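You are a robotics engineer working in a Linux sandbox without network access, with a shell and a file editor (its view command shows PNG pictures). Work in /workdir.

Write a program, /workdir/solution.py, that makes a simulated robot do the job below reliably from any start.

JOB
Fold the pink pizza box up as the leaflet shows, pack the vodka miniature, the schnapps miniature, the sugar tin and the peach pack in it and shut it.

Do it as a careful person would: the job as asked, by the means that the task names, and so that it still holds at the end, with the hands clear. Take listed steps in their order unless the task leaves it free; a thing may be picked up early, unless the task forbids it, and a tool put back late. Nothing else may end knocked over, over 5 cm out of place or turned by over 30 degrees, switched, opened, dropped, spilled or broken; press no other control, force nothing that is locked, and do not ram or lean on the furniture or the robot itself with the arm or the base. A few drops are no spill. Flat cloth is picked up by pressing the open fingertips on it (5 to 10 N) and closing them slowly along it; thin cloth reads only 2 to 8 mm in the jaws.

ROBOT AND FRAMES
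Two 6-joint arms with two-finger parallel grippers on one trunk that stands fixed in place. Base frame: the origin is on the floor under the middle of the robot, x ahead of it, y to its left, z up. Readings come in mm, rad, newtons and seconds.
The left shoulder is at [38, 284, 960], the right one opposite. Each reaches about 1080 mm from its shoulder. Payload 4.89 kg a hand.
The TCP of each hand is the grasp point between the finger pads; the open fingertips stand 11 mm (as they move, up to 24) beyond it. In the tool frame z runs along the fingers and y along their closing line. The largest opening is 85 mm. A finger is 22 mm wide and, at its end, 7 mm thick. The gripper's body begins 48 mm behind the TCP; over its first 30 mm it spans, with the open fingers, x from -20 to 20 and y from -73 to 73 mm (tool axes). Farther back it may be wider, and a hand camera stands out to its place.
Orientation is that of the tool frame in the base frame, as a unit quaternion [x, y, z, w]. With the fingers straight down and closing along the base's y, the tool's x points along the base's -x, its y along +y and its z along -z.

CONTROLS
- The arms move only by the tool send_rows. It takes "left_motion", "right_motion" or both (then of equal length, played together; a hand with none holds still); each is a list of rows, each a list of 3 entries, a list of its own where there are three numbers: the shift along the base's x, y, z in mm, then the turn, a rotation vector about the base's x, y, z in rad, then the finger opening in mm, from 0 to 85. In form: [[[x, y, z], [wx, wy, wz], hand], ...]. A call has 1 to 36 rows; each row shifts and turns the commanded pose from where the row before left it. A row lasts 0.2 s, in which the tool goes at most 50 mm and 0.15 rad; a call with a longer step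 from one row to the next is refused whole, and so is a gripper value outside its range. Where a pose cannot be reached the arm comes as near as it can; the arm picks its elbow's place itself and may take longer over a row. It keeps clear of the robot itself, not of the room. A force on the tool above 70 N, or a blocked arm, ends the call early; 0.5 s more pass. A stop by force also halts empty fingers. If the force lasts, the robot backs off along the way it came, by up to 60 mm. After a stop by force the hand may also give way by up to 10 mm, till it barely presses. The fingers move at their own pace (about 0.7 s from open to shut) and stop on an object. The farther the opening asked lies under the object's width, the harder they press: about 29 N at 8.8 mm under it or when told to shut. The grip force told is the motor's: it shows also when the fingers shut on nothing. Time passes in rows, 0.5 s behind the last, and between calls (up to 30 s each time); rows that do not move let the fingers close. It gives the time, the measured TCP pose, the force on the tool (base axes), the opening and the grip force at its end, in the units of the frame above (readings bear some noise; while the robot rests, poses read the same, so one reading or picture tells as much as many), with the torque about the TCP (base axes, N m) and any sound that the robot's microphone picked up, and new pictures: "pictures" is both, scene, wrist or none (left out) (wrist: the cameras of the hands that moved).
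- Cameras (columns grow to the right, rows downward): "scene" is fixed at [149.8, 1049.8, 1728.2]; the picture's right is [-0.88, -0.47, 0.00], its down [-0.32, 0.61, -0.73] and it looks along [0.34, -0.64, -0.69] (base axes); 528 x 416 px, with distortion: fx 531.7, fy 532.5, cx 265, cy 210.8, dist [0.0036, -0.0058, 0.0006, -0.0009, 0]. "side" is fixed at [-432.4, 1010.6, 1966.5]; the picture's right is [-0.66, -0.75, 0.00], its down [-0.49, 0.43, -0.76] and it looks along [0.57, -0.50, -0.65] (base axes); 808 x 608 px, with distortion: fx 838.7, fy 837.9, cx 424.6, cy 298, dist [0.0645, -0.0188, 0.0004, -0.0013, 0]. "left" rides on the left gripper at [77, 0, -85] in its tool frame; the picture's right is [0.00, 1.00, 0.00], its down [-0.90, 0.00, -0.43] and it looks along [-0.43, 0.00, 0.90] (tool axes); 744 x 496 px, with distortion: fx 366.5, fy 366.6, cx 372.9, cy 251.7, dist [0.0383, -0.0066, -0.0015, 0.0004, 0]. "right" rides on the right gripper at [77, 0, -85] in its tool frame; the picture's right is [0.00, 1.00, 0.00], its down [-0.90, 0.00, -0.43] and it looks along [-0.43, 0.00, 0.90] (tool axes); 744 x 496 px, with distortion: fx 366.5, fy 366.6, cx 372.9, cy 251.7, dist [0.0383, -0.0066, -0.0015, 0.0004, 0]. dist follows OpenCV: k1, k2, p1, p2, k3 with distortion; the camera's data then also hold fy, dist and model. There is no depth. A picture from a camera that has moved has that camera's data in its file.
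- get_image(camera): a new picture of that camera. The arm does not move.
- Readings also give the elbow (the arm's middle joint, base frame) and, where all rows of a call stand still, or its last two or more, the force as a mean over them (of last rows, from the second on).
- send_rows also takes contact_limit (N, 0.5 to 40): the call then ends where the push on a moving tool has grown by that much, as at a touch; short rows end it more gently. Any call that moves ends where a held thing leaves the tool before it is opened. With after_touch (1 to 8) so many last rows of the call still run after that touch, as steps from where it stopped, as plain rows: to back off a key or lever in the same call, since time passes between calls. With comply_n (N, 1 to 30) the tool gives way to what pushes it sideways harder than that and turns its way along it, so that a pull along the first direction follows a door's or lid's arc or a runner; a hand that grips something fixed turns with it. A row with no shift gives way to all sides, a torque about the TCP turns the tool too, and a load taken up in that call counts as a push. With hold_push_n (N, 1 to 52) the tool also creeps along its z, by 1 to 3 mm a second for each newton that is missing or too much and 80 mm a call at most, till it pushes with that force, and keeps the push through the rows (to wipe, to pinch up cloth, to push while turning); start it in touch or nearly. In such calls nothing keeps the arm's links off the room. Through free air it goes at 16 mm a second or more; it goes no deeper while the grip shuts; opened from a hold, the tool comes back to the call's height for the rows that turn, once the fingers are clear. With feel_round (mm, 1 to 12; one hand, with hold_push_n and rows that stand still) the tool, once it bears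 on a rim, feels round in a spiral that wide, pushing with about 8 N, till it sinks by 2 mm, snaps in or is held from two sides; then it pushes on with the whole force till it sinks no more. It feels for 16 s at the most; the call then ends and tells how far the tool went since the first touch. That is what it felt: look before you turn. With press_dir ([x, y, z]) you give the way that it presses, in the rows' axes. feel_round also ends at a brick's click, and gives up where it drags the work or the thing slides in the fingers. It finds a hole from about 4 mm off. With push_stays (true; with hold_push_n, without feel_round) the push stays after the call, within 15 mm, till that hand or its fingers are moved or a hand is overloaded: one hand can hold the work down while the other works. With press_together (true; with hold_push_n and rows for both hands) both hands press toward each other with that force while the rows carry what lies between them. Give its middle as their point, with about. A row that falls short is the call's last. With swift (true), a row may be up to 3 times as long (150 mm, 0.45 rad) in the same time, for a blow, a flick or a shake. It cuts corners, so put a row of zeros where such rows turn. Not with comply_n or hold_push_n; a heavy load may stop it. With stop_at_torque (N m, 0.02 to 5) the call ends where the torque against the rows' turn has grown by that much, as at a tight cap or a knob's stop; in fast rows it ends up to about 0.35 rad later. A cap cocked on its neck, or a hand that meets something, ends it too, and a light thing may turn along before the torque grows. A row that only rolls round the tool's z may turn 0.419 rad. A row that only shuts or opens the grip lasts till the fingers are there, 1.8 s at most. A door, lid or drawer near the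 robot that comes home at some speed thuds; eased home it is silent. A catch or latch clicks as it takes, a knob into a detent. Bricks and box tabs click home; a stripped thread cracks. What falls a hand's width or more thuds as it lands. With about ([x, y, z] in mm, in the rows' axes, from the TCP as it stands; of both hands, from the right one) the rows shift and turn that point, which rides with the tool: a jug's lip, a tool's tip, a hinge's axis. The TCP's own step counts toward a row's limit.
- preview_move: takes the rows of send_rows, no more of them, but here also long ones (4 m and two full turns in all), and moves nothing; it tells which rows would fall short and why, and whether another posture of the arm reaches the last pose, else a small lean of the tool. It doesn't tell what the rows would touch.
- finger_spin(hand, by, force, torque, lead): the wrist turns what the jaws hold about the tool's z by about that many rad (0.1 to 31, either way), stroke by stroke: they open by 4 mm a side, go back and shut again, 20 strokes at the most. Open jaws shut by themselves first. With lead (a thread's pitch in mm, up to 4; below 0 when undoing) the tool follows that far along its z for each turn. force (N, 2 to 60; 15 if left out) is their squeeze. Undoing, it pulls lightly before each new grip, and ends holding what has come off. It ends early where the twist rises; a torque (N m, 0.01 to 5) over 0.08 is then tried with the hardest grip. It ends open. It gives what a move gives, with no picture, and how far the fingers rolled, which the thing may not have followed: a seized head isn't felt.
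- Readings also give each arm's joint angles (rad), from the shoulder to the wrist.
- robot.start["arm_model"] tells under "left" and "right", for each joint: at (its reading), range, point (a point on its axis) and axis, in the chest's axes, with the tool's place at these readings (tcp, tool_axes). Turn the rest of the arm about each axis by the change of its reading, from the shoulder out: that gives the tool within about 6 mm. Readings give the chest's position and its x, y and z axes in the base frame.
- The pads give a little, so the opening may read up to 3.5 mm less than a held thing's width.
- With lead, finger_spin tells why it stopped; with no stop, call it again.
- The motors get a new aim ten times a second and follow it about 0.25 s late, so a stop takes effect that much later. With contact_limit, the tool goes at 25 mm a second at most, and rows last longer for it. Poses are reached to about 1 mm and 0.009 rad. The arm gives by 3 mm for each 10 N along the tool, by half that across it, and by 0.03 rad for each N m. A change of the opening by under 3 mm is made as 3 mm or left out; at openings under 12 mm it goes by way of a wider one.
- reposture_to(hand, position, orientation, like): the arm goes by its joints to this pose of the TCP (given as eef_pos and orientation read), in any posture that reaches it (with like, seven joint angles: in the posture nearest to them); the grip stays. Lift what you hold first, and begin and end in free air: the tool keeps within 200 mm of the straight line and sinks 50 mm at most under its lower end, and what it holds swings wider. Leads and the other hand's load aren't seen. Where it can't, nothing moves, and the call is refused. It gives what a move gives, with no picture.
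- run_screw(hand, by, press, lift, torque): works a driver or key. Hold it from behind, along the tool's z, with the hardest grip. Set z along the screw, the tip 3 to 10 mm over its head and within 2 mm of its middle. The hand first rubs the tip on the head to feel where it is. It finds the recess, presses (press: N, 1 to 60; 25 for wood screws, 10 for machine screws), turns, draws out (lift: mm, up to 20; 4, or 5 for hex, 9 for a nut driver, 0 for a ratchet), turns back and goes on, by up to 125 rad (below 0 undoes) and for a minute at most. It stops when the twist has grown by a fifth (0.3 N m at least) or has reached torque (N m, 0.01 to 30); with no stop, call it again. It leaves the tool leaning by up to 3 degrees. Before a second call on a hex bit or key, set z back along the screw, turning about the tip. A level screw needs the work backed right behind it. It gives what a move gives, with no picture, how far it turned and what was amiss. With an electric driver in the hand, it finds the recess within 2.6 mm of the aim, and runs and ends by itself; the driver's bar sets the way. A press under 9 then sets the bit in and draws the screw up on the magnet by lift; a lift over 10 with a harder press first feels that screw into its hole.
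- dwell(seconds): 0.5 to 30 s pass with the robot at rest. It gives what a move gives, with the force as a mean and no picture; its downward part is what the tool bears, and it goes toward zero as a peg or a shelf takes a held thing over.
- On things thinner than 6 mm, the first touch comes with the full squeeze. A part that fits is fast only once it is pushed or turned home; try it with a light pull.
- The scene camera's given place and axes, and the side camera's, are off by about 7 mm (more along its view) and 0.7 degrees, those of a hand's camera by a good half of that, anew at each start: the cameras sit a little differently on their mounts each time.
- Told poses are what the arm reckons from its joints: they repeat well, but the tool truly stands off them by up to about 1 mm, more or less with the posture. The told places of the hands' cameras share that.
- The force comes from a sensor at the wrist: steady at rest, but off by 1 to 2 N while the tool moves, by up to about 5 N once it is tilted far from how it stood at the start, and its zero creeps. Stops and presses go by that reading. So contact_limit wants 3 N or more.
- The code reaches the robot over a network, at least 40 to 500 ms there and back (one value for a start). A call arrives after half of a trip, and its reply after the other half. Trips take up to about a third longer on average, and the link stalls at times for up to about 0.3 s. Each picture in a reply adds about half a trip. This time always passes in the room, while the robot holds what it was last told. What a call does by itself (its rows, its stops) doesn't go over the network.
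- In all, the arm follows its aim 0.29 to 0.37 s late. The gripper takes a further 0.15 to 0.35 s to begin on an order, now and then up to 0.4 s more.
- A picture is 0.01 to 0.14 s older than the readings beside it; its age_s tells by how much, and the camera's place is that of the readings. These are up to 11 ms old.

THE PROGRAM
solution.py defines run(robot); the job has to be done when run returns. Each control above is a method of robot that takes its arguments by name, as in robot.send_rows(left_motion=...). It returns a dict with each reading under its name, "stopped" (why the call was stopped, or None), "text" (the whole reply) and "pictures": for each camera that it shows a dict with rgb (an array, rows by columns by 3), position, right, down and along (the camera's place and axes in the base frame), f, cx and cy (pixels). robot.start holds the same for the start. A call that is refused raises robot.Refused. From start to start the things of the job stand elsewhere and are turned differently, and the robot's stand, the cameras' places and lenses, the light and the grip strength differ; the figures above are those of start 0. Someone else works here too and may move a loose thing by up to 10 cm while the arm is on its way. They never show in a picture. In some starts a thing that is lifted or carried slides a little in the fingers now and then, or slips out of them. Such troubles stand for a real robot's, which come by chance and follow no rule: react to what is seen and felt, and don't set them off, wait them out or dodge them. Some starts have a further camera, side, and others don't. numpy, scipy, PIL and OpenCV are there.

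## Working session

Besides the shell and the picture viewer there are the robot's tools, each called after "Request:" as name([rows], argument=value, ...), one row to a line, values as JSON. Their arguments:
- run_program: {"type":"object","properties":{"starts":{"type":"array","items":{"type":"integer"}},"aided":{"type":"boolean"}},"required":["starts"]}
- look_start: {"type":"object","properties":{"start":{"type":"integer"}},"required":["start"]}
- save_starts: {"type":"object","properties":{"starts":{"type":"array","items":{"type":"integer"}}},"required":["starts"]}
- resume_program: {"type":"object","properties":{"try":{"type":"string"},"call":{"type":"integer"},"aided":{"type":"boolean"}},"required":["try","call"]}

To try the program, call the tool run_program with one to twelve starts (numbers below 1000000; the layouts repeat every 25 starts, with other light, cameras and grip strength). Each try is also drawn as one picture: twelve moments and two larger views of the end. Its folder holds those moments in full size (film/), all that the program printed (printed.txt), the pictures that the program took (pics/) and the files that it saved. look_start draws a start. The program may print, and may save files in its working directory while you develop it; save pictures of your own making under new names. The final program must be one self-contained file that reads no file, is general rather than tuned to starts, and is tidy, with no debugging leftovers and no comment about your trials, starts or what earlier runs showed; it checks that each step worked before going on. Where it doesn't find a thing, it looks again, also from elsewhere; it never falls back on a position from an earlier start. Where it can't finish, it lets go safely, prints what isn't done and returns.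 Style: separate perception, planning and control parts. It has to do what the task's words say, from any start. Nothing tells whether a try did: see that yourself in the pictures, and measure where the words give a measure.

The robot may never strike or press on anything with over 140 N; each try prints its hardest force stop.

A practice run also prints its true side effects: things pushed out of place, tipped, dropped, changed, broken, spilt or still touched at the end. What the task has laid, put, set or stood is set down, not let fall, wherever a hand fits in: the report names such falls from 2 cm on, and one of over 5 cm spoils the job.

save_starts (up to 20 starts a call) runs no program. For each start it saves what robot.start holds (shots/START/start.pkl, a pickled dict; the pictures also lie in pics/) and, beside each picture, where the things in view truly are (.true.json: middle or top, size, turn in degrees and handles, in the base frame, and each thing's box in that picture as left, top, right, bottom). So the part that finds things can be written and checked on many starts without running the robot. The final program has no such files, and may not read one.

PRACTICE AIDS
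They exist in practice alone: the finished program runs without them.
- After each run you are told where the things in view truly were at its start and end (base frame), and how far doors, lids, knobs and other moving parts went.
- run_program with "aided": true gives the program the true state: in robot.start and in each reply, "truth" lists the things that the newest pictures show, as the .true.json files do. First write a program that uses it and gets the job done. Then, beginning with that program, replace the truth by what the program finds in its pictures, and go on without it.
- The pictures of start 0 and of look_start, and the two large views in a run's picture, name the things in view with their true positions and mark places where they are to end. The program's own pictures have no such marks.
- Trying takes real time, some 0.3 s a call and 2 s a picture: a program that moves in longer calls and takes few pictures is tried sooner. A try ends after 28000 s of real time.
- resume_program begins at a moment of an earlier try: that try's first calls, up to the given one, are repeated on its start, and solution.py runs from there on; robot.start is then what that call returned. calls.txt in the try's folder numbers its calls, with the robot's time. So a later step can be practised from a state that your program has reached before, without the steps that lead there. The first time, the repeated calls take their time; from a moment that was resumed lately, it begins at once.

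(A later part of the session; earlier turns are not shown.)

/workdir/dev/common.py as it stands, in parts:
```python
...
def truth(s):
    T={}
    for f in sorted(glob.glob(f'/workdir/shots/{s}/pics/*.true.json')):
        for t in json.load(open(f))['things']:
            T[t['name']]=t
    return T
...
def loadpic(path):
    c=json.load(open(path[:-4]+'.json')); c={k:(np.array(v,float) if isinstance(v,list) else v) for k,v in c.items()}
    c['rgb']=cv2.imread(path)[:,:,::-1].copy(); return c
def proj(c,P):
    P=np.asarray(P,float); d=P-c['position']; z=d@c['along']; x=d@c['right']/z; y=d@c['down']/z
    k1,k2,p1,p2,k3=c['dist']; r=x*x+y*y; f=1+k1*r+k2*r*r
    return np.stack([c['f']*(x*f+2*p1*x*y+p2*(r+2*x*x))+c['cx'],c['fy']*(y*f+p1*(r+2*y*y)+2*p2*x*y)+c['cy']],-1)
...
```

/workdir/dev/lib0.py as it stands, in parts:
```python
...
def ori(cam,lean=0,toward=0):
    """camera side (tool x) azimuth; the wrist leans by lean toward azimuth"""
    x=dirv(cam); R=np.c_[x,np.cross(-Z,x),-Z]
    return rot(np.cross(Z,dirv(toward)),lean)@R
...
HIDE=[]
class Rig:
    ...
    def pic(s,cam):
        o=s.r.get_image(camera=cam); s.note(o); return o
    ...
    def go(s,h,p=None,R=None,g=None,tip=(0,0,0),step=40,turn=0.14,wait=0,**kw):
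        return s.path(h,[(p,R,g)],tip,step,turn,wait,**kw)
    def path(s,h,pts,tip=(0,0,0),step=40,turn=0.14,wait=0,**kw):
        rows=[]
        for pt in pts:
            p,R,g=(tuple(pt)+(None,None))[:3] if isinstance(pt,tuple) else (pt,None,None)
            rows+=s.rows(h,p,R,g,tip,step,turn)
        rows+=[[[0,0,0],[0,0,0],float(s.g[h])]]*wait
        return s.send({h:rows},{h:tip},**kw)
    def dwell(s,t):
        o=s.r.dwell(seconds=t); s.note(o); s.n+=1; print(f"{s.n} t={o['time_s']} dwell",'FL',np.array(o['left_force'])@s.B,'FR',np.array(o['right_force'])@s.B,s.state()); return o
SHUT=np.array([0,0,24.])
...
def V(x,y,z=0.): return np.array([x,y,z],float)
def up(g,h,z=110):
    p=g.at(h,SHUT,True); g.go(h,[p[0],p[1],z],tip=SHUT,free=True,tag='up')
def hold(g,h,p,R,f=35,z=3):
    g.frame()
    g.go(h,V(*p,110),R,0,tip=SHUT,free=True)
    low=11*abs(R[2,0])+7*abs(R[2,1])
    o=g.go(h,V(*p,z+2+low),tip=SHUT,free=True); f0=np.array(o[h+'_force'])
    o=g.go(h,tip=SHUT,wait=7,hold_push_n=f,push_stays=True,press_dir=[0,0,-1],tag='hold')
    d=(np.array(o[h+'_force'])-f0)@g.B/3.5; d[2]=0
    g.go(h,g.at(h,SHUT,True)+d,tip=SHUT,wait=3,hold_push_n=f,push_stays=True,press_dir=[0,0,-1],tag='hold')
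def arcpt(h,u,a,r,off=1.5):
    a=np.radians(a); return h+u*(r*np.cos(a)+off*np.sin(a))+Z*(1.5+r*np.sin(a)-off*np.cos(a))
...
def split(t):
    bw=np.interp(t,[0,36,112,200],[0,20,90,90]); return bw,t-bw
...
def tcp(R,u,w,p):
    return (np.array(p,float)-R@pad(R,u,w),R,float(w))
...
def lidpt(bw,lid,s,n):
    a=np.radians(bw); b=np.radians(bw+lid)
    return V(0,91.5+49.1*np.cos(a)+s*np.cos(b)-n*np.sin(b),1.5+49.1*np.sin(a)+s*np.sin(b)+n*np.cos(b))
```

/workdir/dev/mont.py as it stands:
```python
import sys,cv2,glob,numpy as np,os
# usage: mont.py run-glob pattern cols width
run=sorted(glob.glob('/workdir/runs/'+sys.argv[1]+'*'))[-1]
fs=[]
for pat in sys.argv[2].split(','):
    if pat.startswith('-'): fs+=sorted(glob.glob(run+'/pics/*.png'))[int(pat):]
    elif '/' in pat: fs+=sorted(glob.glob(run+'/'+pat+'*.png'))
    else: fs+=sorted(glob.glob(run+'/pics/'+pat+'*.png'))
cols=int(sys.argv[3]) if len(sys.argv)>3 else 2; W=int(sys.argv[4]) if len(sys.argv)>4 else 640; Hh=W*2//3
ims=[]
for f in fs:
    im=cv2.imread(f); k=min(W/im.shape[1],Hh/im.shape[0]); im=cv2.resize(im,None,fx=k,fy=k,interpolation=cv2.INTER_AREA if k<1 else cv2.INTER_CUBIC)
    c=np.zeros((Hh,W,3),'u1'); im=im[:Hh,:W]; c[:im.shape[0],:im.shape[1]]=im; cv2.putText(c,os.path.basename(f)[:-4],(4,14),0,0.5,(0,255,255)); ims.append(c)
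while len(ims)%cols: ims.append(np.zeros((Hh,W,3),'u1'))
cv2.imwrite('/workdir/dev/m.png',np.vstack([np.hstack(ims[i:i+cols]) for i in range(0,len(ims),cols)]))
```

Request:
resume_program(try="runs/023_start0", call=132, aided=true)

```text
start 0: the program ran to its end; ended at 466 s after 67 calls; force stops 0; side effects: none; picture: runs/029_start0/film.png
truly, at the start (base frame, mm): pink pizza box middle [626.0, 184.0, 741.0], turned 46.0 degrees; vodka miniature middle [709.0, -117.0, 750.0], turned 136.0 degrees; pink pizza box inside top [625.0, 185.0, 743.0], turned 46.0 degrees; schnapps miniature middle [769.0, -263.0, 750.0], turned 128.0 degrees; sugar tin middle [922.0, -61.0, 750.0], turned -158.0 degrees; peach pack middle [816.0, -144.0, 750.0], turned 95.0 degrees; pink pizza box front wall middle [709.0, 102.0, 741.0], turned to -0.0 degrees (shut 90.0, open 0.0); pink pizza box right side middle [715.0, 274.0, 741.0], turned to 0.0 degrees (shut 90.0, open 0.0); pink pizza box wall top middle [729.0, 83.0, 741.0], turned to -0.0 degrees (shut 90.0, open 0.0); pink pizza box right front ear middle [798.0, 191.0, 741.0], turned to -0.0 degrees (shut 90.0, open 0.0); pink pizza box inner wall middle [749.0, 64.0, 741.0], turned to 0.0 degrees (shut 90.0, open 0.0); pink pizza box back wall middle [543.0, 265.0, 741.0], turned to -0.0 degrees (shut 90.0, open 0.0); pink pizza box left side middle [538.0, 94.0, 741.0], turned to 0.0 degrees (shut 90.0, open 0.0); pink pizza box right back ear middle [632.0, 355.0, 741.0], turned to 0.0 degrees (shut 90.0, open 0.0); pink pizza box left front ear middle [622.0, 12.0, 741.0], turned to -0.0 degrees (shut 90.0, open 0.0); leaflet middle [906.0, 353.0, 873.0], turned -60.0 degrees
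truly, at the end (base frame, mm): pink pizza box middle [628.0, 185.0, 742.0], turned 45.0 degrees; vodka miniature middle [709.0, -117.0, 750.0], turned 136.0 degrees; pink pizza box inside top [626.0, 186.0, 743.0], turned 45.0 degrees; schnapps miniature middle [769.0, -263.0, 750.0], turned 128.0 degrees; sugar tin middle [922.0, -61.0, 750.0], turned -158.0 degrees; peach pack middle [816.0, -144.0, 750.0], turned 95.0 degrees; pink pizza box lid flap middle [474.0, 340.0, 926.0], turned to 83.0 degrees (shut 90.0, open 0.0); pink pizza box wall top middle [690.0, 122.0, 791.0], turned to 80.5 degrees (shut 90.0, open 0.0); pink pizza box front wall middle [692.0, 120.0, 766.0], turned to 89.5 degrees (shut 90.0, open 0.0); pink pizza box inner wall middle [687.0, 125.0, 768.0], turned to 98.5 degrees (shut 90.0, open 0.0); pink pizza box lid middle [500.0, 313.0, 843.0], turned to 12.0 degrees (shut 90.0, open 0.0); pink pizza box left front ear middle [639.0, 72.0, 766.0], turned to 89.6 degrees (shut 90.0, open 0.0); pink pizza box right front ear middle [742.0, 174.0, 766.0], turned to 89.6 degrees (shut 90.0, open 0.0); pink pizza box left lid wing middle [437.0, 232.0, 857.0], turned to 74.5 degrees (shut 90.0, open 0.0); pink pizza box right lid wing middle [582.0, 376.0, 857.0], turned to 74.1 degrees (shut 90.0, open 0.0); pink pizza box left side middle [556.0, 114.0, 766.0], turned to 90.1 degrees (shut 90.0, open 0.0)
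truly, parts that move: pink pizza box front wall turns from 90 (shut) to 0 (open) degrees: -0 at the start, -0 to 89.5 on the way, 89.5 at the end; pink pizza box right side turns from 90 (shut) to 0 (open) degrees: 0 at the start, 0 to 90 on the way, 89.2 at the end; pink pizza box wall top turns from 90 (shut) to 0 (open) degrees: -0 at the start, -0 to 80.5 on the way, 80.5 at the end; pink pizza box right front ear turns from 90 (shut) to 0 (open) degrees: -0 at the start, -0 to 89.6 on the way, 89.6 at the end; pink pizza box inner wall turns from 90 (shut) to 0 (open) degrees: 0 at the start, 0 to 98.6 on the way, 98.5 at the end; pink pizza box back wall turns from 90 (shut) to 0 (open) degrees: -0 at the start, -0.1 to 90.5 on the way, 90.5 at the end; pink pizza box left side turns from 90 (shut) to 0 (open) degrees: 0 at the start, 0 to 90.5 on the way, 90.1 at the end; pink pizza box right back ear turns from 90 (shut) to 0 (open) degrees: 0 at the start, 0 to 86.4 on the way, 83.3 at the end
 131.8] e[-0.8  0.8  0.1] g3.3/23.9 FL [-0.3  2.   0.7] FR [-0.6  3.3 26.3] box [-0.  0.  1.] -0 t0 LS=90.4 RS=90.0 BW=20.7 LID=13.7 LW=74.5 RW=74.1 FL=83.0
55 t=438.1 lift L [ -1.2 181.7 207.3] e[-1.2  0.1  1. ] g2.7/23.9 FL [-2.3  2.3  2.4] FR [-0.2  2.2 24.3] box [-0.  0.  1.] -0 t0 LS=90.2 RS=89.4 BW=48.7 LID=17.3 LW=74.5 RW=74.1 FL=73.5
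56 t=442.8 dwell FL [-2.3  2.1  3. ] FR [ 0.1  2.3 23.6] box [-0.  0.  1.] -0 t0 LS=90.2 RS=89.4 BW=48.5 LID=17.4 LW=74.5 RW=74.1 FL=73.7
57 t=444.7 back L [ -0.2 287.  108.5] e[-0.2  0.1  0.5] g2.7/23.5 FL [0.3 1.3 2.1] FR [-0.7  2.  25.8] box [ 0. -0.  1.] -0 t0 LS=90.2 RS=89.3 BW=19.3 LID=6.4 LW=74.5 RW=74.1 FL=86.5
58 t=446.6 open L [ -0.4 286.2 108.3] e[-0.4 -0.6  0.3] g50.4/0.2 FL [-0.6 -0.5  0.2] FR [-0.1  2.3 25.8] box [ 0. -0.  1.] -0 t0 LS=90.2 RS=89.3 BW=18.2 LID=4.6 LW=74.5 RW=74.1 FL=83.0
59 t=448.9 free L [ -0.4 303.6 185.4] e[-0.3 -0.1  0.7] g85.2/0.1 FL [ 0.4 -1.2  0. ] FR [-1.6  0.5 26.2] box [ 0. -0.  1.] -0 t0 LS=90.2 RS=89.3 BW=18.2 LID=4.6 LW=74.5 RW=74.1 FL=83.0
60 t=450.4 under L [ -0.5 268.6  80. ] e[-0.3  0.1 -0.3] g85.2/0.0 FL [ 0.4 -1.   0.9] FR [-1.6  1.4 25.9] box [ 0. -0.  1.] -0 t0 LS=90.2 RS=89.3 BW=18.2? LID=4.6 LW=74.5 RW=74.1? FL=83.0
61 t=451.9 lid40 L [ -0.4 234.9 144. ] e[-0.4 -0.2  0.4] g85.2/0.4 FL [ 0.8 -0.6  0.3] FR [-1.1  0.9 24.5] box [ 0. -0.  1.] -0 t0 LS=90.2 RS=89.3 BW=18.2? LID=8.0 LW=74.5 RW=74.1? FL=83.0
62 t=454.0 lid75 L [  0.  120.7 205.3] e[ 0.  -0.3  0.1] g85.2/0.1 FL [0.4 0.4 0. ] FR [-0.7  0.8 23.8] box [ 0. -0.  1.] -0 t0 LS=90.1 RS=89.2 BW=18.2? LID=15.9 LW=74.5 RW=74.1? FL=83.0
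63 t=455.9 lid105 L [ -0.3  20.  208.1] e[-0.3 -0.6  0.3] g85.2/0.4 FL [0.6 0.5 0. ] FR [-1.1  1.2 23.9] box [ 0. -0.  1.] -0 t0 LS=90.1 RS=89.2 BW=87.6 LID=15.8 LW=74.5? RW=74.1? FL=83.0
64 t=457.2 lid120 L [ -0.2 -21.5 193. ] e[-0.2 -0.6  1.1] g85.2/0.2 FL [0.1 1.1 1. ] FR [-0.3  1.7 23.4] box [ 0. -0.  1.] -0 t0 LS=90.1 RS=89.2 BW=90.5 LID=29.0 LW=74.5? RW=74.1? FL=83.0
65 t=461.7 dwell FL [-0.5  1.2  0.5] FR [-0.9  1.1 23.7] box [ 0. -0.  1.] -0 t0 LS=90.1 RS=89.2 BW=90.5 LID=29.0 LW=74.5? RW=74.1? FL=83.0
66 t=464.0 back L [  0.1 203.5 170.6] e[ 0.1 -0.7  0.5] g85.2/0.0 FL [ 0.3 -1.7  1. ] FR [-1.   0.6 24. ] box [ 0. -0.  1.] -0 t0 LS=90.1 RS=89.2 BW=90.5? LID=12.1 LW=74.5 RW=74.1? FL=83.0
67 t=466.3 block R [  -0.3 -103.6   24.4] e[-0.2  0.3 -0.4] g0.0/23.5 FL [ 0.5 -0.4  1.5] FR [-0.1  1.2 -1.5] box [ 0. -0.  2.] -0 t0 LS=90.1 RS=89.2? BW=90.5? LID=12.0 LW=74.5 RW=74.1 FL=83.0
```

```bash
cd /workdir && grep "first\|down \|second\|third\|over \|released" runs/029_start0/printed.txt | cut -c1-190
cd dev; cat lib0.py > ../solution.py; cat >> ../solution.py <<'E'
def run(robot):
    HIDE.extend('FW WT IW LFE RFE LBE RBE'.split())
    g=Rig(robot); h='left'; u=Y
    def P(t): return tcp(ori(180,np.interp(t,[40,100,150],[30,10,0]),90),u,85,lidpt(*split(t),np.interp(t,[20,70],[168,145]),-1.5))
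    for a,b in((55,90),(95,120),(125,130),(135,140),(145,150),(155,155),(160,160)):
        o=g.path(h,[P(t) for t in np.arange(a,b+1,5)],step=20 if b<125 else 8,tag=f'lid{b}',pictures='wrist' if b in(130,160) else None)
        if abs(o['left_force'][2])>15: return
    g.go('right',V(0,-125,20),ori(270,45,270),tip=SHUT,free=True)
    for t in (164,168,172,176,180):
        o=g.path(h,[P(t)],step=8,tag=f'lid{t}')
        if abs(o['left_force'][2])>15: return
    g.dwell(4)
    g.path(h,[P(178)],step=8,tag='ease')
    g.path(h,[P(170)],step=8,tag='ease')
    g.go(h,V(0,-60,200),tag='ease')
    g.dwell(3);g.dwell(10);g.dwell(30)
    g.pic('right');g.pic('left')
E
```

```text
4 t=322.2 first L [132.5 229.7  19.6] e[ 4.2 -0.3  1.7] g85.5/0.8 FL [13.6  0.   0.6] FR [-2.3  0.9 39.6] box [-1.  0.  2.] -0 t0 LS=90.5 RS=90.0 RW=27.8
5 t=324.3 down L [137.2 230.    0.5] e[0.2 0.  1.3] g85.2/0.9 FL [3.9 0.9 4.1] FR [-1.9  1.1 39.6] box [-1.  0.  2.] -0 t0 LS=90.5 RS=90.0 RW=7.8
6 t=326.8 second L [128.4 229.7  21.5] e[ 3.1 -0.3  1. ] g85.5/1.4 FL [10.1  2.   0. ] FR [-2.2  0.6 39.6] box [-1.  0.  2.] -0 t0 LS=90.5 RS=90.0 RW=39.8
7 t=328.5 third L [124.8 229.9  25.7] e[ 0.6 -0.1 -1.2] g85.2/0.3 FL [ 4.4 -1.3 -1.5] FR [-2.3  1.1 39.8] box [-1.  0.  2.] -0 t0 LS=90.5 RS=90.0 RW=47.7
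9 t=333.5 over L [ 67.6 229.4  50.8] e[ 0.7 -0.6  2. ] g24.0/1.9 FL [ 3.8 -0.3  4. ] FR [-1.8  1.1 39.2] box [-1.  0.  2.] -0 t0 LS=90.5 RS=90.0 RW=128.9
11 t=340.2 released L [104.7 229.2 135.5] e[-0.3 -0.6  0.4] g23.7/0.0 FL [-0.1 -0.9  0. ] FR [-1.9  1.1 39.7] box [-1.  0.  2.] -0 t0 LS=90.5 RS=90.0 RW=74.1
21 t=362.0 first R [-132.   230.9   16.6] e[-4.6  0.9 -2.3] g85.5/1.5 FL [ 2.6  0.8 38.2] FR [-14.7   0.4  -0.9] box [ 1. -0.  2.] 0 t0 LS=90.5 RS=90.0 LW=22.2 RW=74.1
22 t=364.3 down R [-136.9  231.1    1.2] e[0.1 1.1 1. ] g85.2/1.8 FL [ 2.2  1.1 39.1] FR [-3.3 -0.6  4.5] box [ 1. -0.  2.] 0 t0 LS=90.5 RS=90.0 LW=5.0 RW=74.1
23 t=366.8 second R [-129.3  230.6   19.8] e[-3.4  0.6 -1.6] g85.5/1.3 FL [ 2.8  0.9 38.7] FR [-11.    0.8  -0.5] box [ 1. -0.  2.] 0 t0 LS=90.4 RS=90.0 LW=32.6 RW=74.1
24 t=368.5 third R [-126.   230.7   25.4] e[-1.7  0.7 -2.4] g85.2/0.7 FL [ 2.5  0.9 38.9] FR [-4.5  1.1 -3.4] box [ 1. -0.  2.] 0 t0 LS=90.4 RS=90.0 LW=41.9 RW=74.1
26 t=373.4 over R [-65.6 231.   50.3] e[0.2 1.  1.7] g24.3/1.7 FL [ 2.2 -0.1 38.8] FR [-2.7 -1.   4.8] box [ 1. -0.  2.] 0 t0 LS=90.4 RS=90.0 LW=129.8 RW=74.1
28 t=381.1 released R [-105.   231.1  134.9] e[ 0.1  0.8 -0.7] g24.0/0.0 FL [ 1.8 -0.1 39.1] FR [-0.7 -0.  -0.3] box [ 1. -0.  2.] 0 t0 LS=90.4 RS=90.0 LW=74.5 RW=74.1
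39 t=404.9 first L [ -0.3 348.3  17.6] e[-0.3  4.   0.1] g85.5/1.7 FL [ 0.9 12.7  0.9] FR [-3.9  0.1 39. ] box [ 1. -1.  2.] 0 t0 LS=90.4 RS=90.0 LW=74.5 RW=74.1 FL=25.1
40 t=407.0 down L [ -0.1 354.4   0.4] e[-0.1  1.4  1.3] g85.2/1.0 FL [-0.1  3.   4.7] FR [-3.7  0.5 39. ] box [ 1. -1.  2.] 0 t0 LS=90.4 RS=90.0 LW=74.5 RW=74.1 FL=6.7
41 t=409.5 second L [ -0.4 345.6  20.1] e[-0.4  3.1  0.1] g85.5/1.6 FL [ 0.  10.1  2.1] FR [-3.7  0.1 38.9] box [ 1. -1.  2.] 0 t0 LS=90.4 RS=90.0 LW=74.5 RW=74.1 FL=36.1
42 t=411.2 third L [ -0.3 342.   25. ] e[-0.3  1.6 -1.3] g85.2/0.6 FL [-0.1  4.6 -0.7] FR [-3.9  0.2 39.3] box [ 1. -1.  2.] 0 t0 LS=90.4 RS=90.0 LW=74.5 RW=74.1 FL=44.6
44 t=416.2 over L [ -0.  279.6  43.5] e[-0.   0.6  1.1] g24.3/1.0 FL [-0.1  1.7  4.2] FR [-3.5  0.2 39. ] box [ 1. -1.  2.] 0 t0 LS=90.4 RS=90.0 LW=74.5 RW=74.1 FL=143.6
46 t=422.9 released L [ -0.3 321.2 134.4] e[-0.2 -0.3 -0.3] g24.3/0.0 FL [-0.6 -0.1 -1.1] FR [-3.5  0.4 38.9] box [ 1. -1.  2.] 0 t0 LS=90.4 RS=90.0 LW=74.5 RW=74.1 FL=82.8
```

Request:
resume_program(try="runs/029_start0", call=199, aided=true)

```text
start 0: the program ran to its end; ended at 475 s after 4 calls; force stops 0; side effects: kit box front is still touched; kit box lid is still touched; picture: runs/030_start0/film.png
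truly, at the start (base frame, mm): pink pizza box middle [626.0, 184.0, 741.0], turned 46.0 degrees; vodka miniature middle [709.0, -117.0, 750.0], turned 136.0 degrees; pink pizza box inside top [625.0, 185.0, 743.0], turned 46.0 degrees; schnapps miniature middle [769.0, -263.0, 750.0], turned 128.0 degrees; sugar tin middle [922.0, -61.0, 750.0], turned -158.0 degrees; peach pack middle [816.0, -144.0, 750.0], turned 95.0 degrees; pink pizza box front wall middle [709.0, 102.0, 741.0], turned to -0.0 degrees (shut 90.0, open 0.0); pink pizza box right side middle [715.0, 274.0, 741.0], turned to 0.0 degrees (shut 90.0, open 0.0); pink pizza box wall top middle [729.0, 83.0, 741.0], turned to -0.0 degrees (shut 90.0, open 0.0); pink pizza box right front ear middle [798.0, 191.0, 741.0], turned to -0.0 degrees (shut 90.0, open 0.0); pink pizza box inner wall middle [749.0, 64.0, 741.0], turned to 0.0 degrees (shut 90.0, open 0.0); pink pizza box back wall middle [543.0, 265.0, 741.0], turned to -0.0 degrees (shut 90.0, open 0.0); pink pizza box left side middle [538.0, 94.0, 741.0], turned to 0.0 degrees (shut 90.0, open 0.0); pink pizza box right back ear middle [632.0, 355.0, 741.0], turned to 0.0 degrees (shut 90.0, open 0.0); pink pizza box left front ear middle [622.0, 12.0, 741.0], turned to -0.0 degrees (shut 90.0, open 0.0); leaflet middle [906.0, 353.0, 873.0], turned -60.0 degrees
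truly, at the end (base frame, mm): pink pizza box middle [630.0, 183.0, 744.0], turned 45.0 degrees; vodka miniature middle [709.0, -117.0, 750.0], turned 136.0 degrees; pink pizza box inside top [629.0, 185.0, 745.0], turned 45.0 degrees; sugar tin middle [922.0, -61.0, 750.0], turned -158.0 degrees; peach pack middle [816.0, -144.0, 750.0], turned 95.0 degrees; pink pizza box lid flap middle [663.0, 151.0, 908.0], turned to 83.0 degrees (shut 90.0, open 0.0); pink pizza box wall top middle [693.0, 120.0, 791.0], turned to 80.6 degrees (shut 90.0, open 0.0); pink pizza box front wall middle [695.0, 118.0, 766.0], turned to 90.5 degrees (shut 90.0, open 0.0); pink pizza box inner wall middle [690.0, 123.0, 768.0], turned to 98.4 degrees (shut 90.0, open 0.0); pink pizza box left front ear middle [641.0, 69.0, 767.0], turned to 90.0 degrees (shut 90.0, open 0.0); pink pizza box lid middle [609.0, 204.0, 857.0], turned to 41.5 degrees (shut 90.0, open 0.0); pink pizza box right lid wing middle [693.0, 266.0, 847.0], turned to 72.5 degrees (shut 90.0, open 0.0); pink pizza box left lid wing middle [546.0, 121.0, 847.0], turned to 69.1 degrees (shut 90.0, open 0.0); pink pizza box left side middle [558.0, 111.0, 768.0], turned to 88.7 degrees (shut 90.0, open 0.0); pink pizza box right side middle [703.0, 255.0, 768.0], turned to 88.6 degrees (shut 90.0, open 0.0); pink pizza box back wall middle [566.0, 248.0, 770.0], turned to 90.9 degrees (shut 90.0, open 0.0)
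truly, parts that move: pink pizza box front wall turns from 90 (shut) to 0 (open) degrees: -0 at the start, -0 to 90.5 on the way, 90.5 at the end; pink pizza box right side turns from 90 (shut) to 0 (open) degrees: 0 at the start, 0 to 90 on the way, 88.6 at the end; pink pizza box wall top turns from 90 (shut) to 0 (open) degrees: -0 at the start, -0 to 80.6 on the way, 80.6 at the end; pink pizza box right front ear turns from 90 (shut) to 0 (open) degrees: -0 at the start, -0 to -0 on the way, -0 at the end; pink pizza box inner wall turns from 90 (shut) to 0 (open) degrees: 0 at the start, 0 to 98.6 on the way, 98.4 at the end; pink pizza box back wall turns from 90 (shut) to 0 (open) degrees: -0 at the start, -0.1 to 90.9 on the way, 90.9 at the end; pink pizza box left side turns from 90 (shut) to 0 (open) degrees: 0 at the start, 0 to 90.5 on the way, 88.7 at the end; pink pizza box right back ear turns from 90 (shut) to 0 (open) degrees: 0 at the start, 0 to 90 on the way, 90 at the end
1 t=469.7 lid90 L [ -0.8  71.9 213.6] e[-0.8  0.9  0.9] g85.2/0.0 FL [ 0.1 -0.4  0.5] FR [-0.1  0.8 -1.3] box [-0. -0.  2.] 0 t0 LS=90.1 RS=89.2 BW=71.9 LID=16.9 LW=74.5 RW=74.1 FL=83.0
2 t=471.6 lid120 L [ -0.6 -20.2 193.3] e[-0.6  0.7  1.4] g85.2/0.3 FL [-0.8  1.   0.9] FR [-0.4  1.3 -1.2] box [-0. -0.  2.] 0 t0 LS=90.1 RS=89.2 BW=90.5 LID=28.2 LW=74.5 RW=74.1 FL=83.0
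3 t=473.1 lid130 L [ -1.1 -41.2 177. ] e[-1.1  1.   0.8] g85.2/0.7 FL [-0.6  0.9  1.5] FR [-0.4  1.4 -1.2] box [-0. -0.  2.] 0 t0 LS=90.1 RS=89.2 BW=90.5? LID=38.4 LW=74.5 RW=74.1 FL=83.0
4 t=474.6 lid140 L [  0.1 -55.5 169.9] e[ 0.1  5.2 12.9] g85.5/0.3 FL [-1.1 15.8 28.8] FR [ 0.2 -5.6 -1.2] box [-0. -3.  4.] 0 t1 LS=88.7 RS=88.6 BW=90.5? LID=41.5 LW=69.2 RW=72.5 FL=83.0
```

```bash
cd /workdir && ls runs/030_start0/pics runs/030_start0/film runs/004_start4/pics | head -80; python3 dev/mont.py 030 -1 1 900
```

```text
runs/004_start4/pics:
000_left.json
000_left.png
000_right.json
000_right.png
000_scene.json
000_scene.png
000_side.json
000_side.png
001_left.json
001_left.png
002_left.json
002_left.png
003_left.json
003_left.png
005_left.json
005_left.png
006_left.json
006_left.png
008_left.json
008_left.png
008_scene.json
008_scene.png
009_left.json
009_left.png
010_left.json
010_left.png
011_left.json
011_left.png
013_left.json
013_left.png
014_left.json
014_left.png
015_left.json
015_left.png
017_left.json
017_left.png
018_left.json
018_left.png
019_left.json
019_left.png
021_left.json
021_left.png
022_left.json
022_left.png
023_left.json
023_left.png

runs/030_start0/film:
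00_313s.png
01_331s.png
02_331s.png
03_350s.png
04_368s.png
05_389s.png
06_389s.png
07_410s.png
08_431s.png
09_454s.png
10_454s.png
11_475s.png

runs/030_start0/pics:
256_left.json
256_left.png
```

View /workdir/runs/030_start0/film.png

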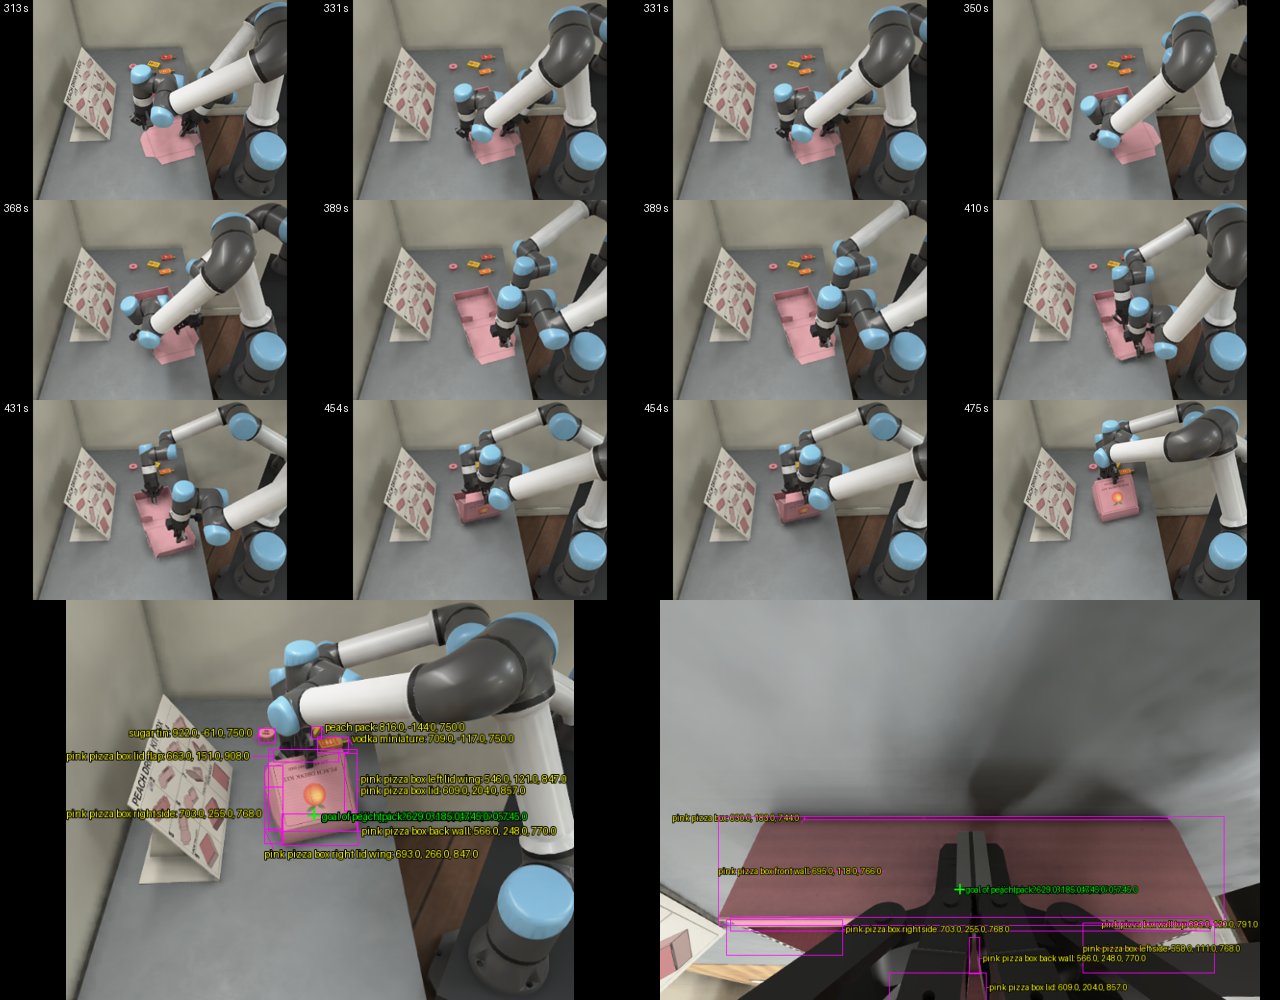

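```bash
cd /workdir/dev && cat > ortho.py <<'E'
import sys; from common import *
T=truth(4); b=T['pink pizza box']; c=np.array(b['centre'][:2]+[740.]); B=Rz(np.radians(b['yaw']))
xs,ys=np.meshgrid(np.arange(-170,170,0.4),np.arange(370,60,-0.4))
P=np.stack([xs,ys,np.full_like(xs,3)],-1)@B.T+c
out=[]
for f in sys.argv[1:]:
    p=loadpic(f'/workdir/runs/004_start4/pics/{f}_left.png'); uv=proj(p,P).astype('f4'); print(f,(p['position']-c)@B)
    out.append(cv2.remap(p['rgb'],uv[...,0],uv[...,1],cv2.INTER_CUBIC)[:,:,::-1])
cv2.imwrite('m.png',np.hstack(out[:2]))
E
python3 ortho.py 021 022 008 009 010 011 013 014 015 017 018 019 023
```

```text
021 [   8.81489157 -129.10057198  150.6       ]
022 [104.13766921 131.67913977 151.1       ]
008 [6.17703599e-02 1.16455331e+00 3.00400000e+02]
009 [  29.47350277 -109.38150042  280.6       ]
010 [ 30.09924669   1.16848124 280.3       ]
011 [ 30.19473254 111.11115213 280.2       ]
013 [ 30.08767461 219.50173538 280.2       ]
014 [ 29.55215209 289.7029691  280.7       ]
015 [-80.08067821 280.42220842 150.6       ]
017 [-79.47291087 131.28559113 150.8       ]
018 [ -80.77118006 -129.22614469  150.5       ]
019 [ 104.31638532 -127.53702111  150.1       ]
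023 [103.6996101  281.42501819 150.8       ]
```

View /workdir/dev/m.png

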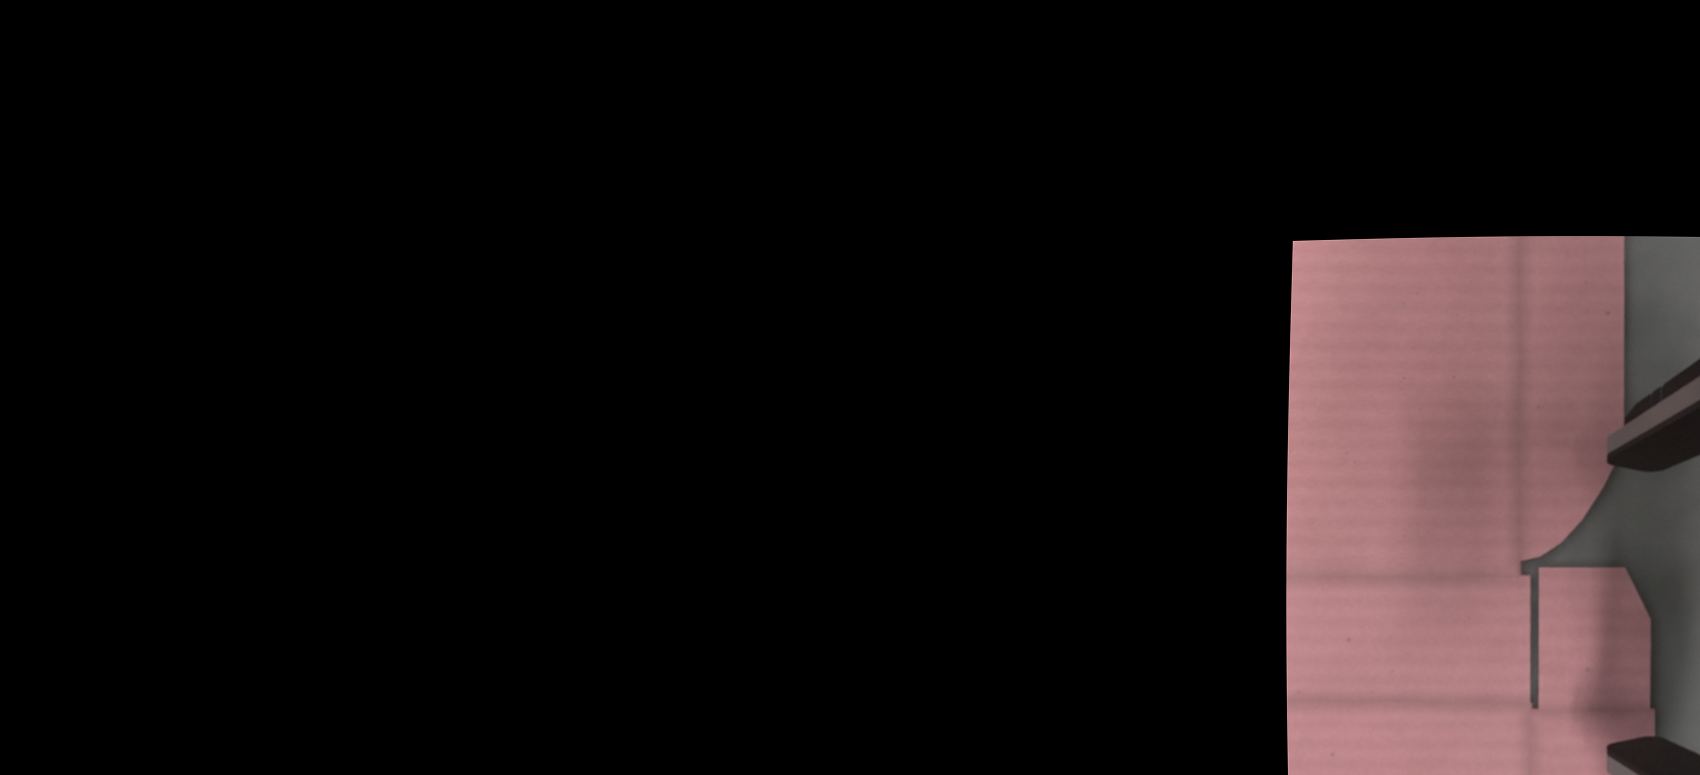

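```bash
cd /workdir/dev; cat lib0.py > ../solution.py; cat >> ../solution.py <<'E'
def run(robot):
    HIDE.extend('WT IW LFE RFE LBE RBE'.split())
    g=Rig(robot)
    u=Y; R=ori(0,5,90); hh=V(0,313.6,0); r=29.4
    g.path('left',[tcp(R,u,24,arcpt(hh,u,a,r)) for a in np.linspace(95,135,6)],step=8,wait=2,tag='over')
    g.path('left',[tcp(R,u,24,arcpt(hh,u,a,r)) for a in (120,100,85,75,65)]+[tcp(R,u,24,hh+u*18+Z*110)],step=20,free=True,tag='released')
    up(g,'right',120)
    hold(g,'right',(0,-20),ori(270,30,270),f=25)
    h='left'; tip=(0,0,23.9)
    g.path(h,[(V(0,313,100),ori(90),30),(V(0,315,100),ori(180,3,270),30),V(0,315,18)],tip=tip,free=True)
    g.go(h,g=0,tip=tip,wait=1,tag='grip')
    def G(t): return (lidpt(*split(t),174+0.05*t,16.5),ori(180,3+0.7*t,270))
    g.path(h,[G(t) for t in np.linspace(5,66,12)],tip=tip,tag='lift')
    g.path(h,[G(t) for t in np.linspace(55,27,5)],tip=tip,tag='back')
    g.go(h,g=50,tip=tip,wait=1,tag='open')
    g.path(h,[G(25)[0]+V(0,-15,50),tcp(ori(180,20,90),u,85,V(0,340,160))[:1]+(ori(180,20,90),85)],tip=tip,free=True,tag='free')
    g.path(h,[tcp(ori(180,30,90),u,85,V(0,330,100)),tcp(ori(180,30,90),u,85,V(0,300,50))],free=True,tag='under')
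    def P(t): return tcp(ori(180,np.interp(t,[40,100,150],[30,10,0]),90),u,85,lidpt(*split(t),np.interp(t,[20,70],[168,145]),np.interp(t,[20,60],[-25,-1.5])))
    g.path(h,[P(t) for t in np.arange(25,121,5)],tag=f'lid')
    g.path(h,[P(t) for t in np.arange(110,49,-10)],tag='back')
    up(g,'right',120)
    hold(g,'right',(-90,-96),ori(270,26,240),f=15,z=49)
    shut(g)
def shut(g):
    h='left'; u=Y
    def P(t,w=85): return tcp(ori(180,np.interp(t,[40,100,150],[30,10,-12]),90),u,w,V(30,0,0)+lidpt(*split(t),np.interp(t,[50,100,140],[150,140,122]),-1.5))
    for a,b in((55,120),(125,140),(145,155),(160,160)):
        o=g.path(h,[P(t) for t in np.arange(a,b+1,5)],step=20 if b<125 else 8,tag=f'lid{b}')
        if abs(o['left_force'][2])>15: return
    g.path(h,[P(161,w) for w in np.linspace(82,50,9)],wait=2,tag='tuck',pictures='wrist')
    for t in (164,167,170):
        o=g.path(h,[P(t,50)],step=4,tag=f'lid{t}')
        if abs(o['left_force'][2])>15: return
    g.path(h,[P(170,w) for w in np.linspace(54,85,6)],wait=2,tag='open',pictures='wrist')
    for t in (174,178,180,182,184):
        o=g.path(h,[P(t)],step=4,tag=f'lid{t}')
        if abs(o['left_force'][2])>15: break
    g.dwell(2)
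    g.path(h,[P(178)],step=4,tag='ease')
    g.path(h,[P(170)],step=8,tag='ease')
    g.go(h,V(30,-60,200),tag='ease')
    g.dwell(3);g.dwell(10);g.dwell(30)
    g.pic('right');g.pic('left')
E
```

```text
(no output)
```

Request:
resume_program(try="runs/024_start0", call=177, aided=true)

```text
start 0: the program ran to its end; ended at 538 s after 44 calls; force stops 0; side effects: kit box front is still touched; kit box roll is still touched; picture: runs/031_start0/film.png
truly, at the start (base frame, mm): pink pizza box middle [626.0, 184.0, 741.0], turned 46.0 degrees; vodka miniature middle [709.0, -117.0, 750.0], turned 136.0 degrees; pink pizza box inside top [625.0, 185.0, 743.0], turned 46.0 degrees; schnapps miniature middle [769.0, -263.0, 750.0], turned 128.0 degrees; sugar tin middle [922.0, -61.0, 750.0], turned -158.0 degrees; peach pack middle [816.0, -144.0, 750.0], turned 95.0 degrees; pink pizza box front wall middle [709.0, 102.0, 741.0], turned to -0.0 degrees (shut 90.0, open 0.0); pink pizza box right side middle [715.0, 274.0, 741.0], turned to 0.0 degrees (shut 90.0, open 0.0); pink pizza box wall top middle [729.0, 83.0, 741.0], turned to -0.0 degrees (shut 90.0, open 0.0); pink pizza box right front ear middle [798.0, 191.0, 741.0], turned to -0.0 degrees (shut 90.0, open 0.0); pink pizza box inner wall middle [749.0, 64.0, 741.0], turned to 0.0 degrees (shut 90.0, open 0.0); pink pizza box back wall middle [543.0, 265.0, 741.0], turned to -0.0 degrees (shut 90.0, open 0.0); pink pizza box left side middle [538.0, 94.0, 741.0], turned to 0.0 degrees (shut 90.0, open 0.0); pink pizza box right back ear middle [632.0, 355.0, 741.0], turned to 0.0 degrees (shut 90.0, open 0.0); pink pizza box left front ear middle [622.0, 12.0,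 741.0], turned to -0.0 degrees (shut 90.0, open 0.0); leaflet middle [906.0, 353.0, 873.0], turned -60.0 degrees
truly, at the end (base frame, mm): pink pizza box middle [642.0, 172.0, 742.0], turned 45.0 degrees; vodka miniature middle [709.0, -117.0, 750.0], turned 136.0 degrees; pink pizza box inside top [641.0, 173.0, 743.0], turned 45.0 degrees; schnapps miniature middle [769.0, -263.0, 750.0], turned 128.0 degrees; sugar tin middle [922.0, -61.0, 750.0], turned -158.0 degrees; peach pack middle [816.0, -144.0, 750.0], turned 95.0 degrees; pink pizza box left front ear middle [654.0, 58.0, 766.0], turned to 89.6 degrees (shut 90.0, open 0.0); pink pizza box wall top middle [705.0, 109.0, 791.0], turned to 80.6 degrees (shut 90.0, open 0.0); pink pizza box front wall middle [707.0, 107.0, 766.0], turned to 89.5 degrees (shut 90.0, open 0.0); pink pizza box inner wall middle [702.0, 112.0, 768.0], turned to 98.5 degrees (shut 90.0, open 0.0); pink pizza box left side middle [570.0, 100.0, 766.0], turned to 90.4 degrees (shut 90.0, open 0.0); pink pizza box right front ear middle [756.0, 161.0, 766.0], turned to 89.6 degrees (shut 90.0, open 0.0); pink pizza box right side middle [713.0, 244.0, 766.0], turned to 89.9 degrees (shut 90.0, open 0.0); pink pizza box left back ear middle [525.0, 183.0, 766.0], turned to 84.7 degrees (shut 90.0, open 0.0); pink pizza box right back ear middle [629.0, 289.0, 766.0], turned to 83.0 degrees (shut 90.0, open 0.0); pink pizza box back wall middle [559.0, 254.0, 742.0], turned to 0.3 degrees (shut 90.0, open 0.0)
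truly, parts that move: pink pizza box front wall turns from 90 (shut) to 0 (open) degrees: -0 at the start, -0 to 90.6 on the way, 89.5 at the end; pink pizza box right side turns from 90 (shut) to 0 (open) degrees: 0 at the start, 0 to 153.4 on the way, 89.9 at the end; pink pizza box wall top turns from 90 (shut) to 0 (open) degrees: -0 at the start, -0 to 98.5 on the way, 80.6 at the end; pink pizza box right front ear turns from 90 (shut) to 0 (open) degrees: -0 at the start, -54.1 to 140.4 on the way, 89.6 at the end; pink pizza box inner wall turns from 90 (shut) to 0 (open) degrees: 0 at the start, 0 to 98.6 on the way, 98.5 at the end; pink pizza box back wall turns from 90 (shut) to 0 (open) degrees: -0 at the start, -0.1 to 0.4 on the way, 0.3 at the end; pink pizza box left side turns from 90 (shut) to 0 (open) degrees: 0 at the start, 0 to 153.6 on the way, 90.4 at the end; pink pizza box right back ear turns from 90 (shut) to 0 (open) degrees: 0 at the start, -54 to 141.8 on the way, 83 at the end
0.0 FW=89.5 LW=94.2? RW=96.7? FL=65.3?
28 t=477.4 lid167 L [ 29.8 -56.2  95.5] e[-0.2 -0.4  0.9] g50.4/0.0 FL [-0.9  0.2  0.6] FR [-1.9  0.6 14.5] box [0. 0. 2.] 0 t0 LS=90.4 RS=90.0 FW=89.5 LW=94.2? RW=96.7? FL=65.3?
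29 t=478.5 lid170 L [ 29.6 -56.8  88.7] e[-0.4  0.3  0.3] g50.4/0.1 FL [-0.2 -0.1  0.7] FR [-1.8  0.4 14.3] box [0. 0. 2.] 0 t0 LS=90.4 RS=90.0 FW=89.5 LW=94.2? RW=96.7? FL=65.3?
30 t=480.8 open L [ 29.7 -72.2  75.1] e[-0.3 -0.   0.3] g85.2/0.0 FL [-0.3  0.6  0.3] FR [-1.6  0.7 14.2] box [0. 0. 2.] 0 t0 LS=90.4 RS=90.0 FW=89.5 LW=94.2? RW=96.7? FL=65.3?
31 t=482.1 lid174 L [ 30.1 -73.4  66.8] e[0.1 0.  0.4] g85.2/0.0 FL [-0.6  0.1  0.6] FR [-1.6  0.8 14.2] box [0. 0. 2.] 0 t0 LS=90.4 RS=90.0 FW=89.5 LW=94.2? RW=96.7? FL=65.3?
32 t=483.4 lid178 L [ 30.2 -73.9  58.1] e[0.2 0.2 0.2] g85.2/0.1 FL [-0.3  0.1  0.6] FR [-1.4  0.7 14.3] box [0. 0. 2.] 0 t0 LS=90.4 RS=90.0 FW=89.5 LW=94.2? RW=96.7? FL=65.3?
33 t=484.5 lid180 L [ 29.3 -73.8  54.6] e[-0.7  0.5  1. ] g85.2/0.2 FL [-0.3  0.   0.1] FR [-1.7  0.4 14.5] box [0. 0. 2.] 0 t0 LS=90.4 RS=90.0 FW=89.5 LW=94.2? RW=96.7? FL=65.3?
34 t=485.6 lid182 L [ 30.2 -74.4  50.1] e[ 0.2 -0.1  0.8] g85.2/0.0 FL [-0.8  0.4  1. ] FR [-1.7  0.7 14.3] box [0. 0. 2.] 0 t0 LS=90.4 RS=90.0 FW=89.5 LW=94.2? RW=96.7? FL=65.3?
35 t=486.7 lid184 L [ 29.9 -74.2  45.6] e[-0.1 -0.1  0.5] g85.2/0.1 FL [-1.1 -0.7  0.2] FR [-1.5  0.6 14.4] box [0. 0. 2.] 0 t0 LS=90.4 RS=90.0 FW=89.5 LW=94.2? RW=96.7? FL=65.3?
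36 t=489.3 dwell FL [-1.2 -0.8  0. ] FR [-1.5  0.4 14.2] box [0. 0. 2.] 0 t0 LS=90.4 RS=90.0 FW=89.5 LW=94.2? RW=96.7? FL=65.3?
37 t=490.8 ease L [ 29.9 -73.8  58.6] e[-0.1  0.4  0.7] g85.2/0.0 FL [-0.4 -0.1 -0.8] FR [-1.3  0.4 13.9] box [0. 0. 2.] 0 t0 LS=90.4 RS=90.0 FW=89.5 LW=94.2? RW=96.7? FL=65.3?
38 t=492.1 ease L [ 30.1 -71.6  75.4] e[0.1 0.6 0.6] g85.2/0.1 FL [-0.9 -0.4 -0.1] FR [-1.5  0.6 14.2] box [0. 0. 2.] 0 t0 LS=90.4 RS=90.0 FW=89.5 LW=94.2? RW=96.7? FL=65.3?
39 t=493.6 ease L [ 30.1 -59.9 200.7] e[0.1 0.1 0.7] g85.2/0.2 FL [ 0.1 -0.9 -0.3] FR [-1.3  0.5 14. ] box [0. 0. 2.] 0 t0 LS=90.4 RS=90.0 FW=89.5 LW=94.2? RW=96.7? FL=65.3?
40 t=497.1 dwell FL [-0.3 -0.4 -0.3] FR [ 1.7  1.6 14.1] box [0. 0. 2.] 0 t0 LS=90.4 RS=90.0 FW=89.5 LW=94.2? RW=96.7? FL=65.3?
41 t=507.7 dwell FL [-1.  -0.4 -0.2] FR [ 1.3  1.6 14.2] box [0. 0. 2.] 0 t0 LS=90.4 RS=90.0 FW=89.5 LW=94.2? RW=96.7? FL=65.3?
42 t=538.3 dwell FL [-0.8 -0.4 -0.2] FR [ 0.5  1.3 14.2] box [0. 0. 2.] 0 t0 LS=90.4 RS=89.9 FW=89.5 LW=94.2? RW=96.7? FL=65.3?
```

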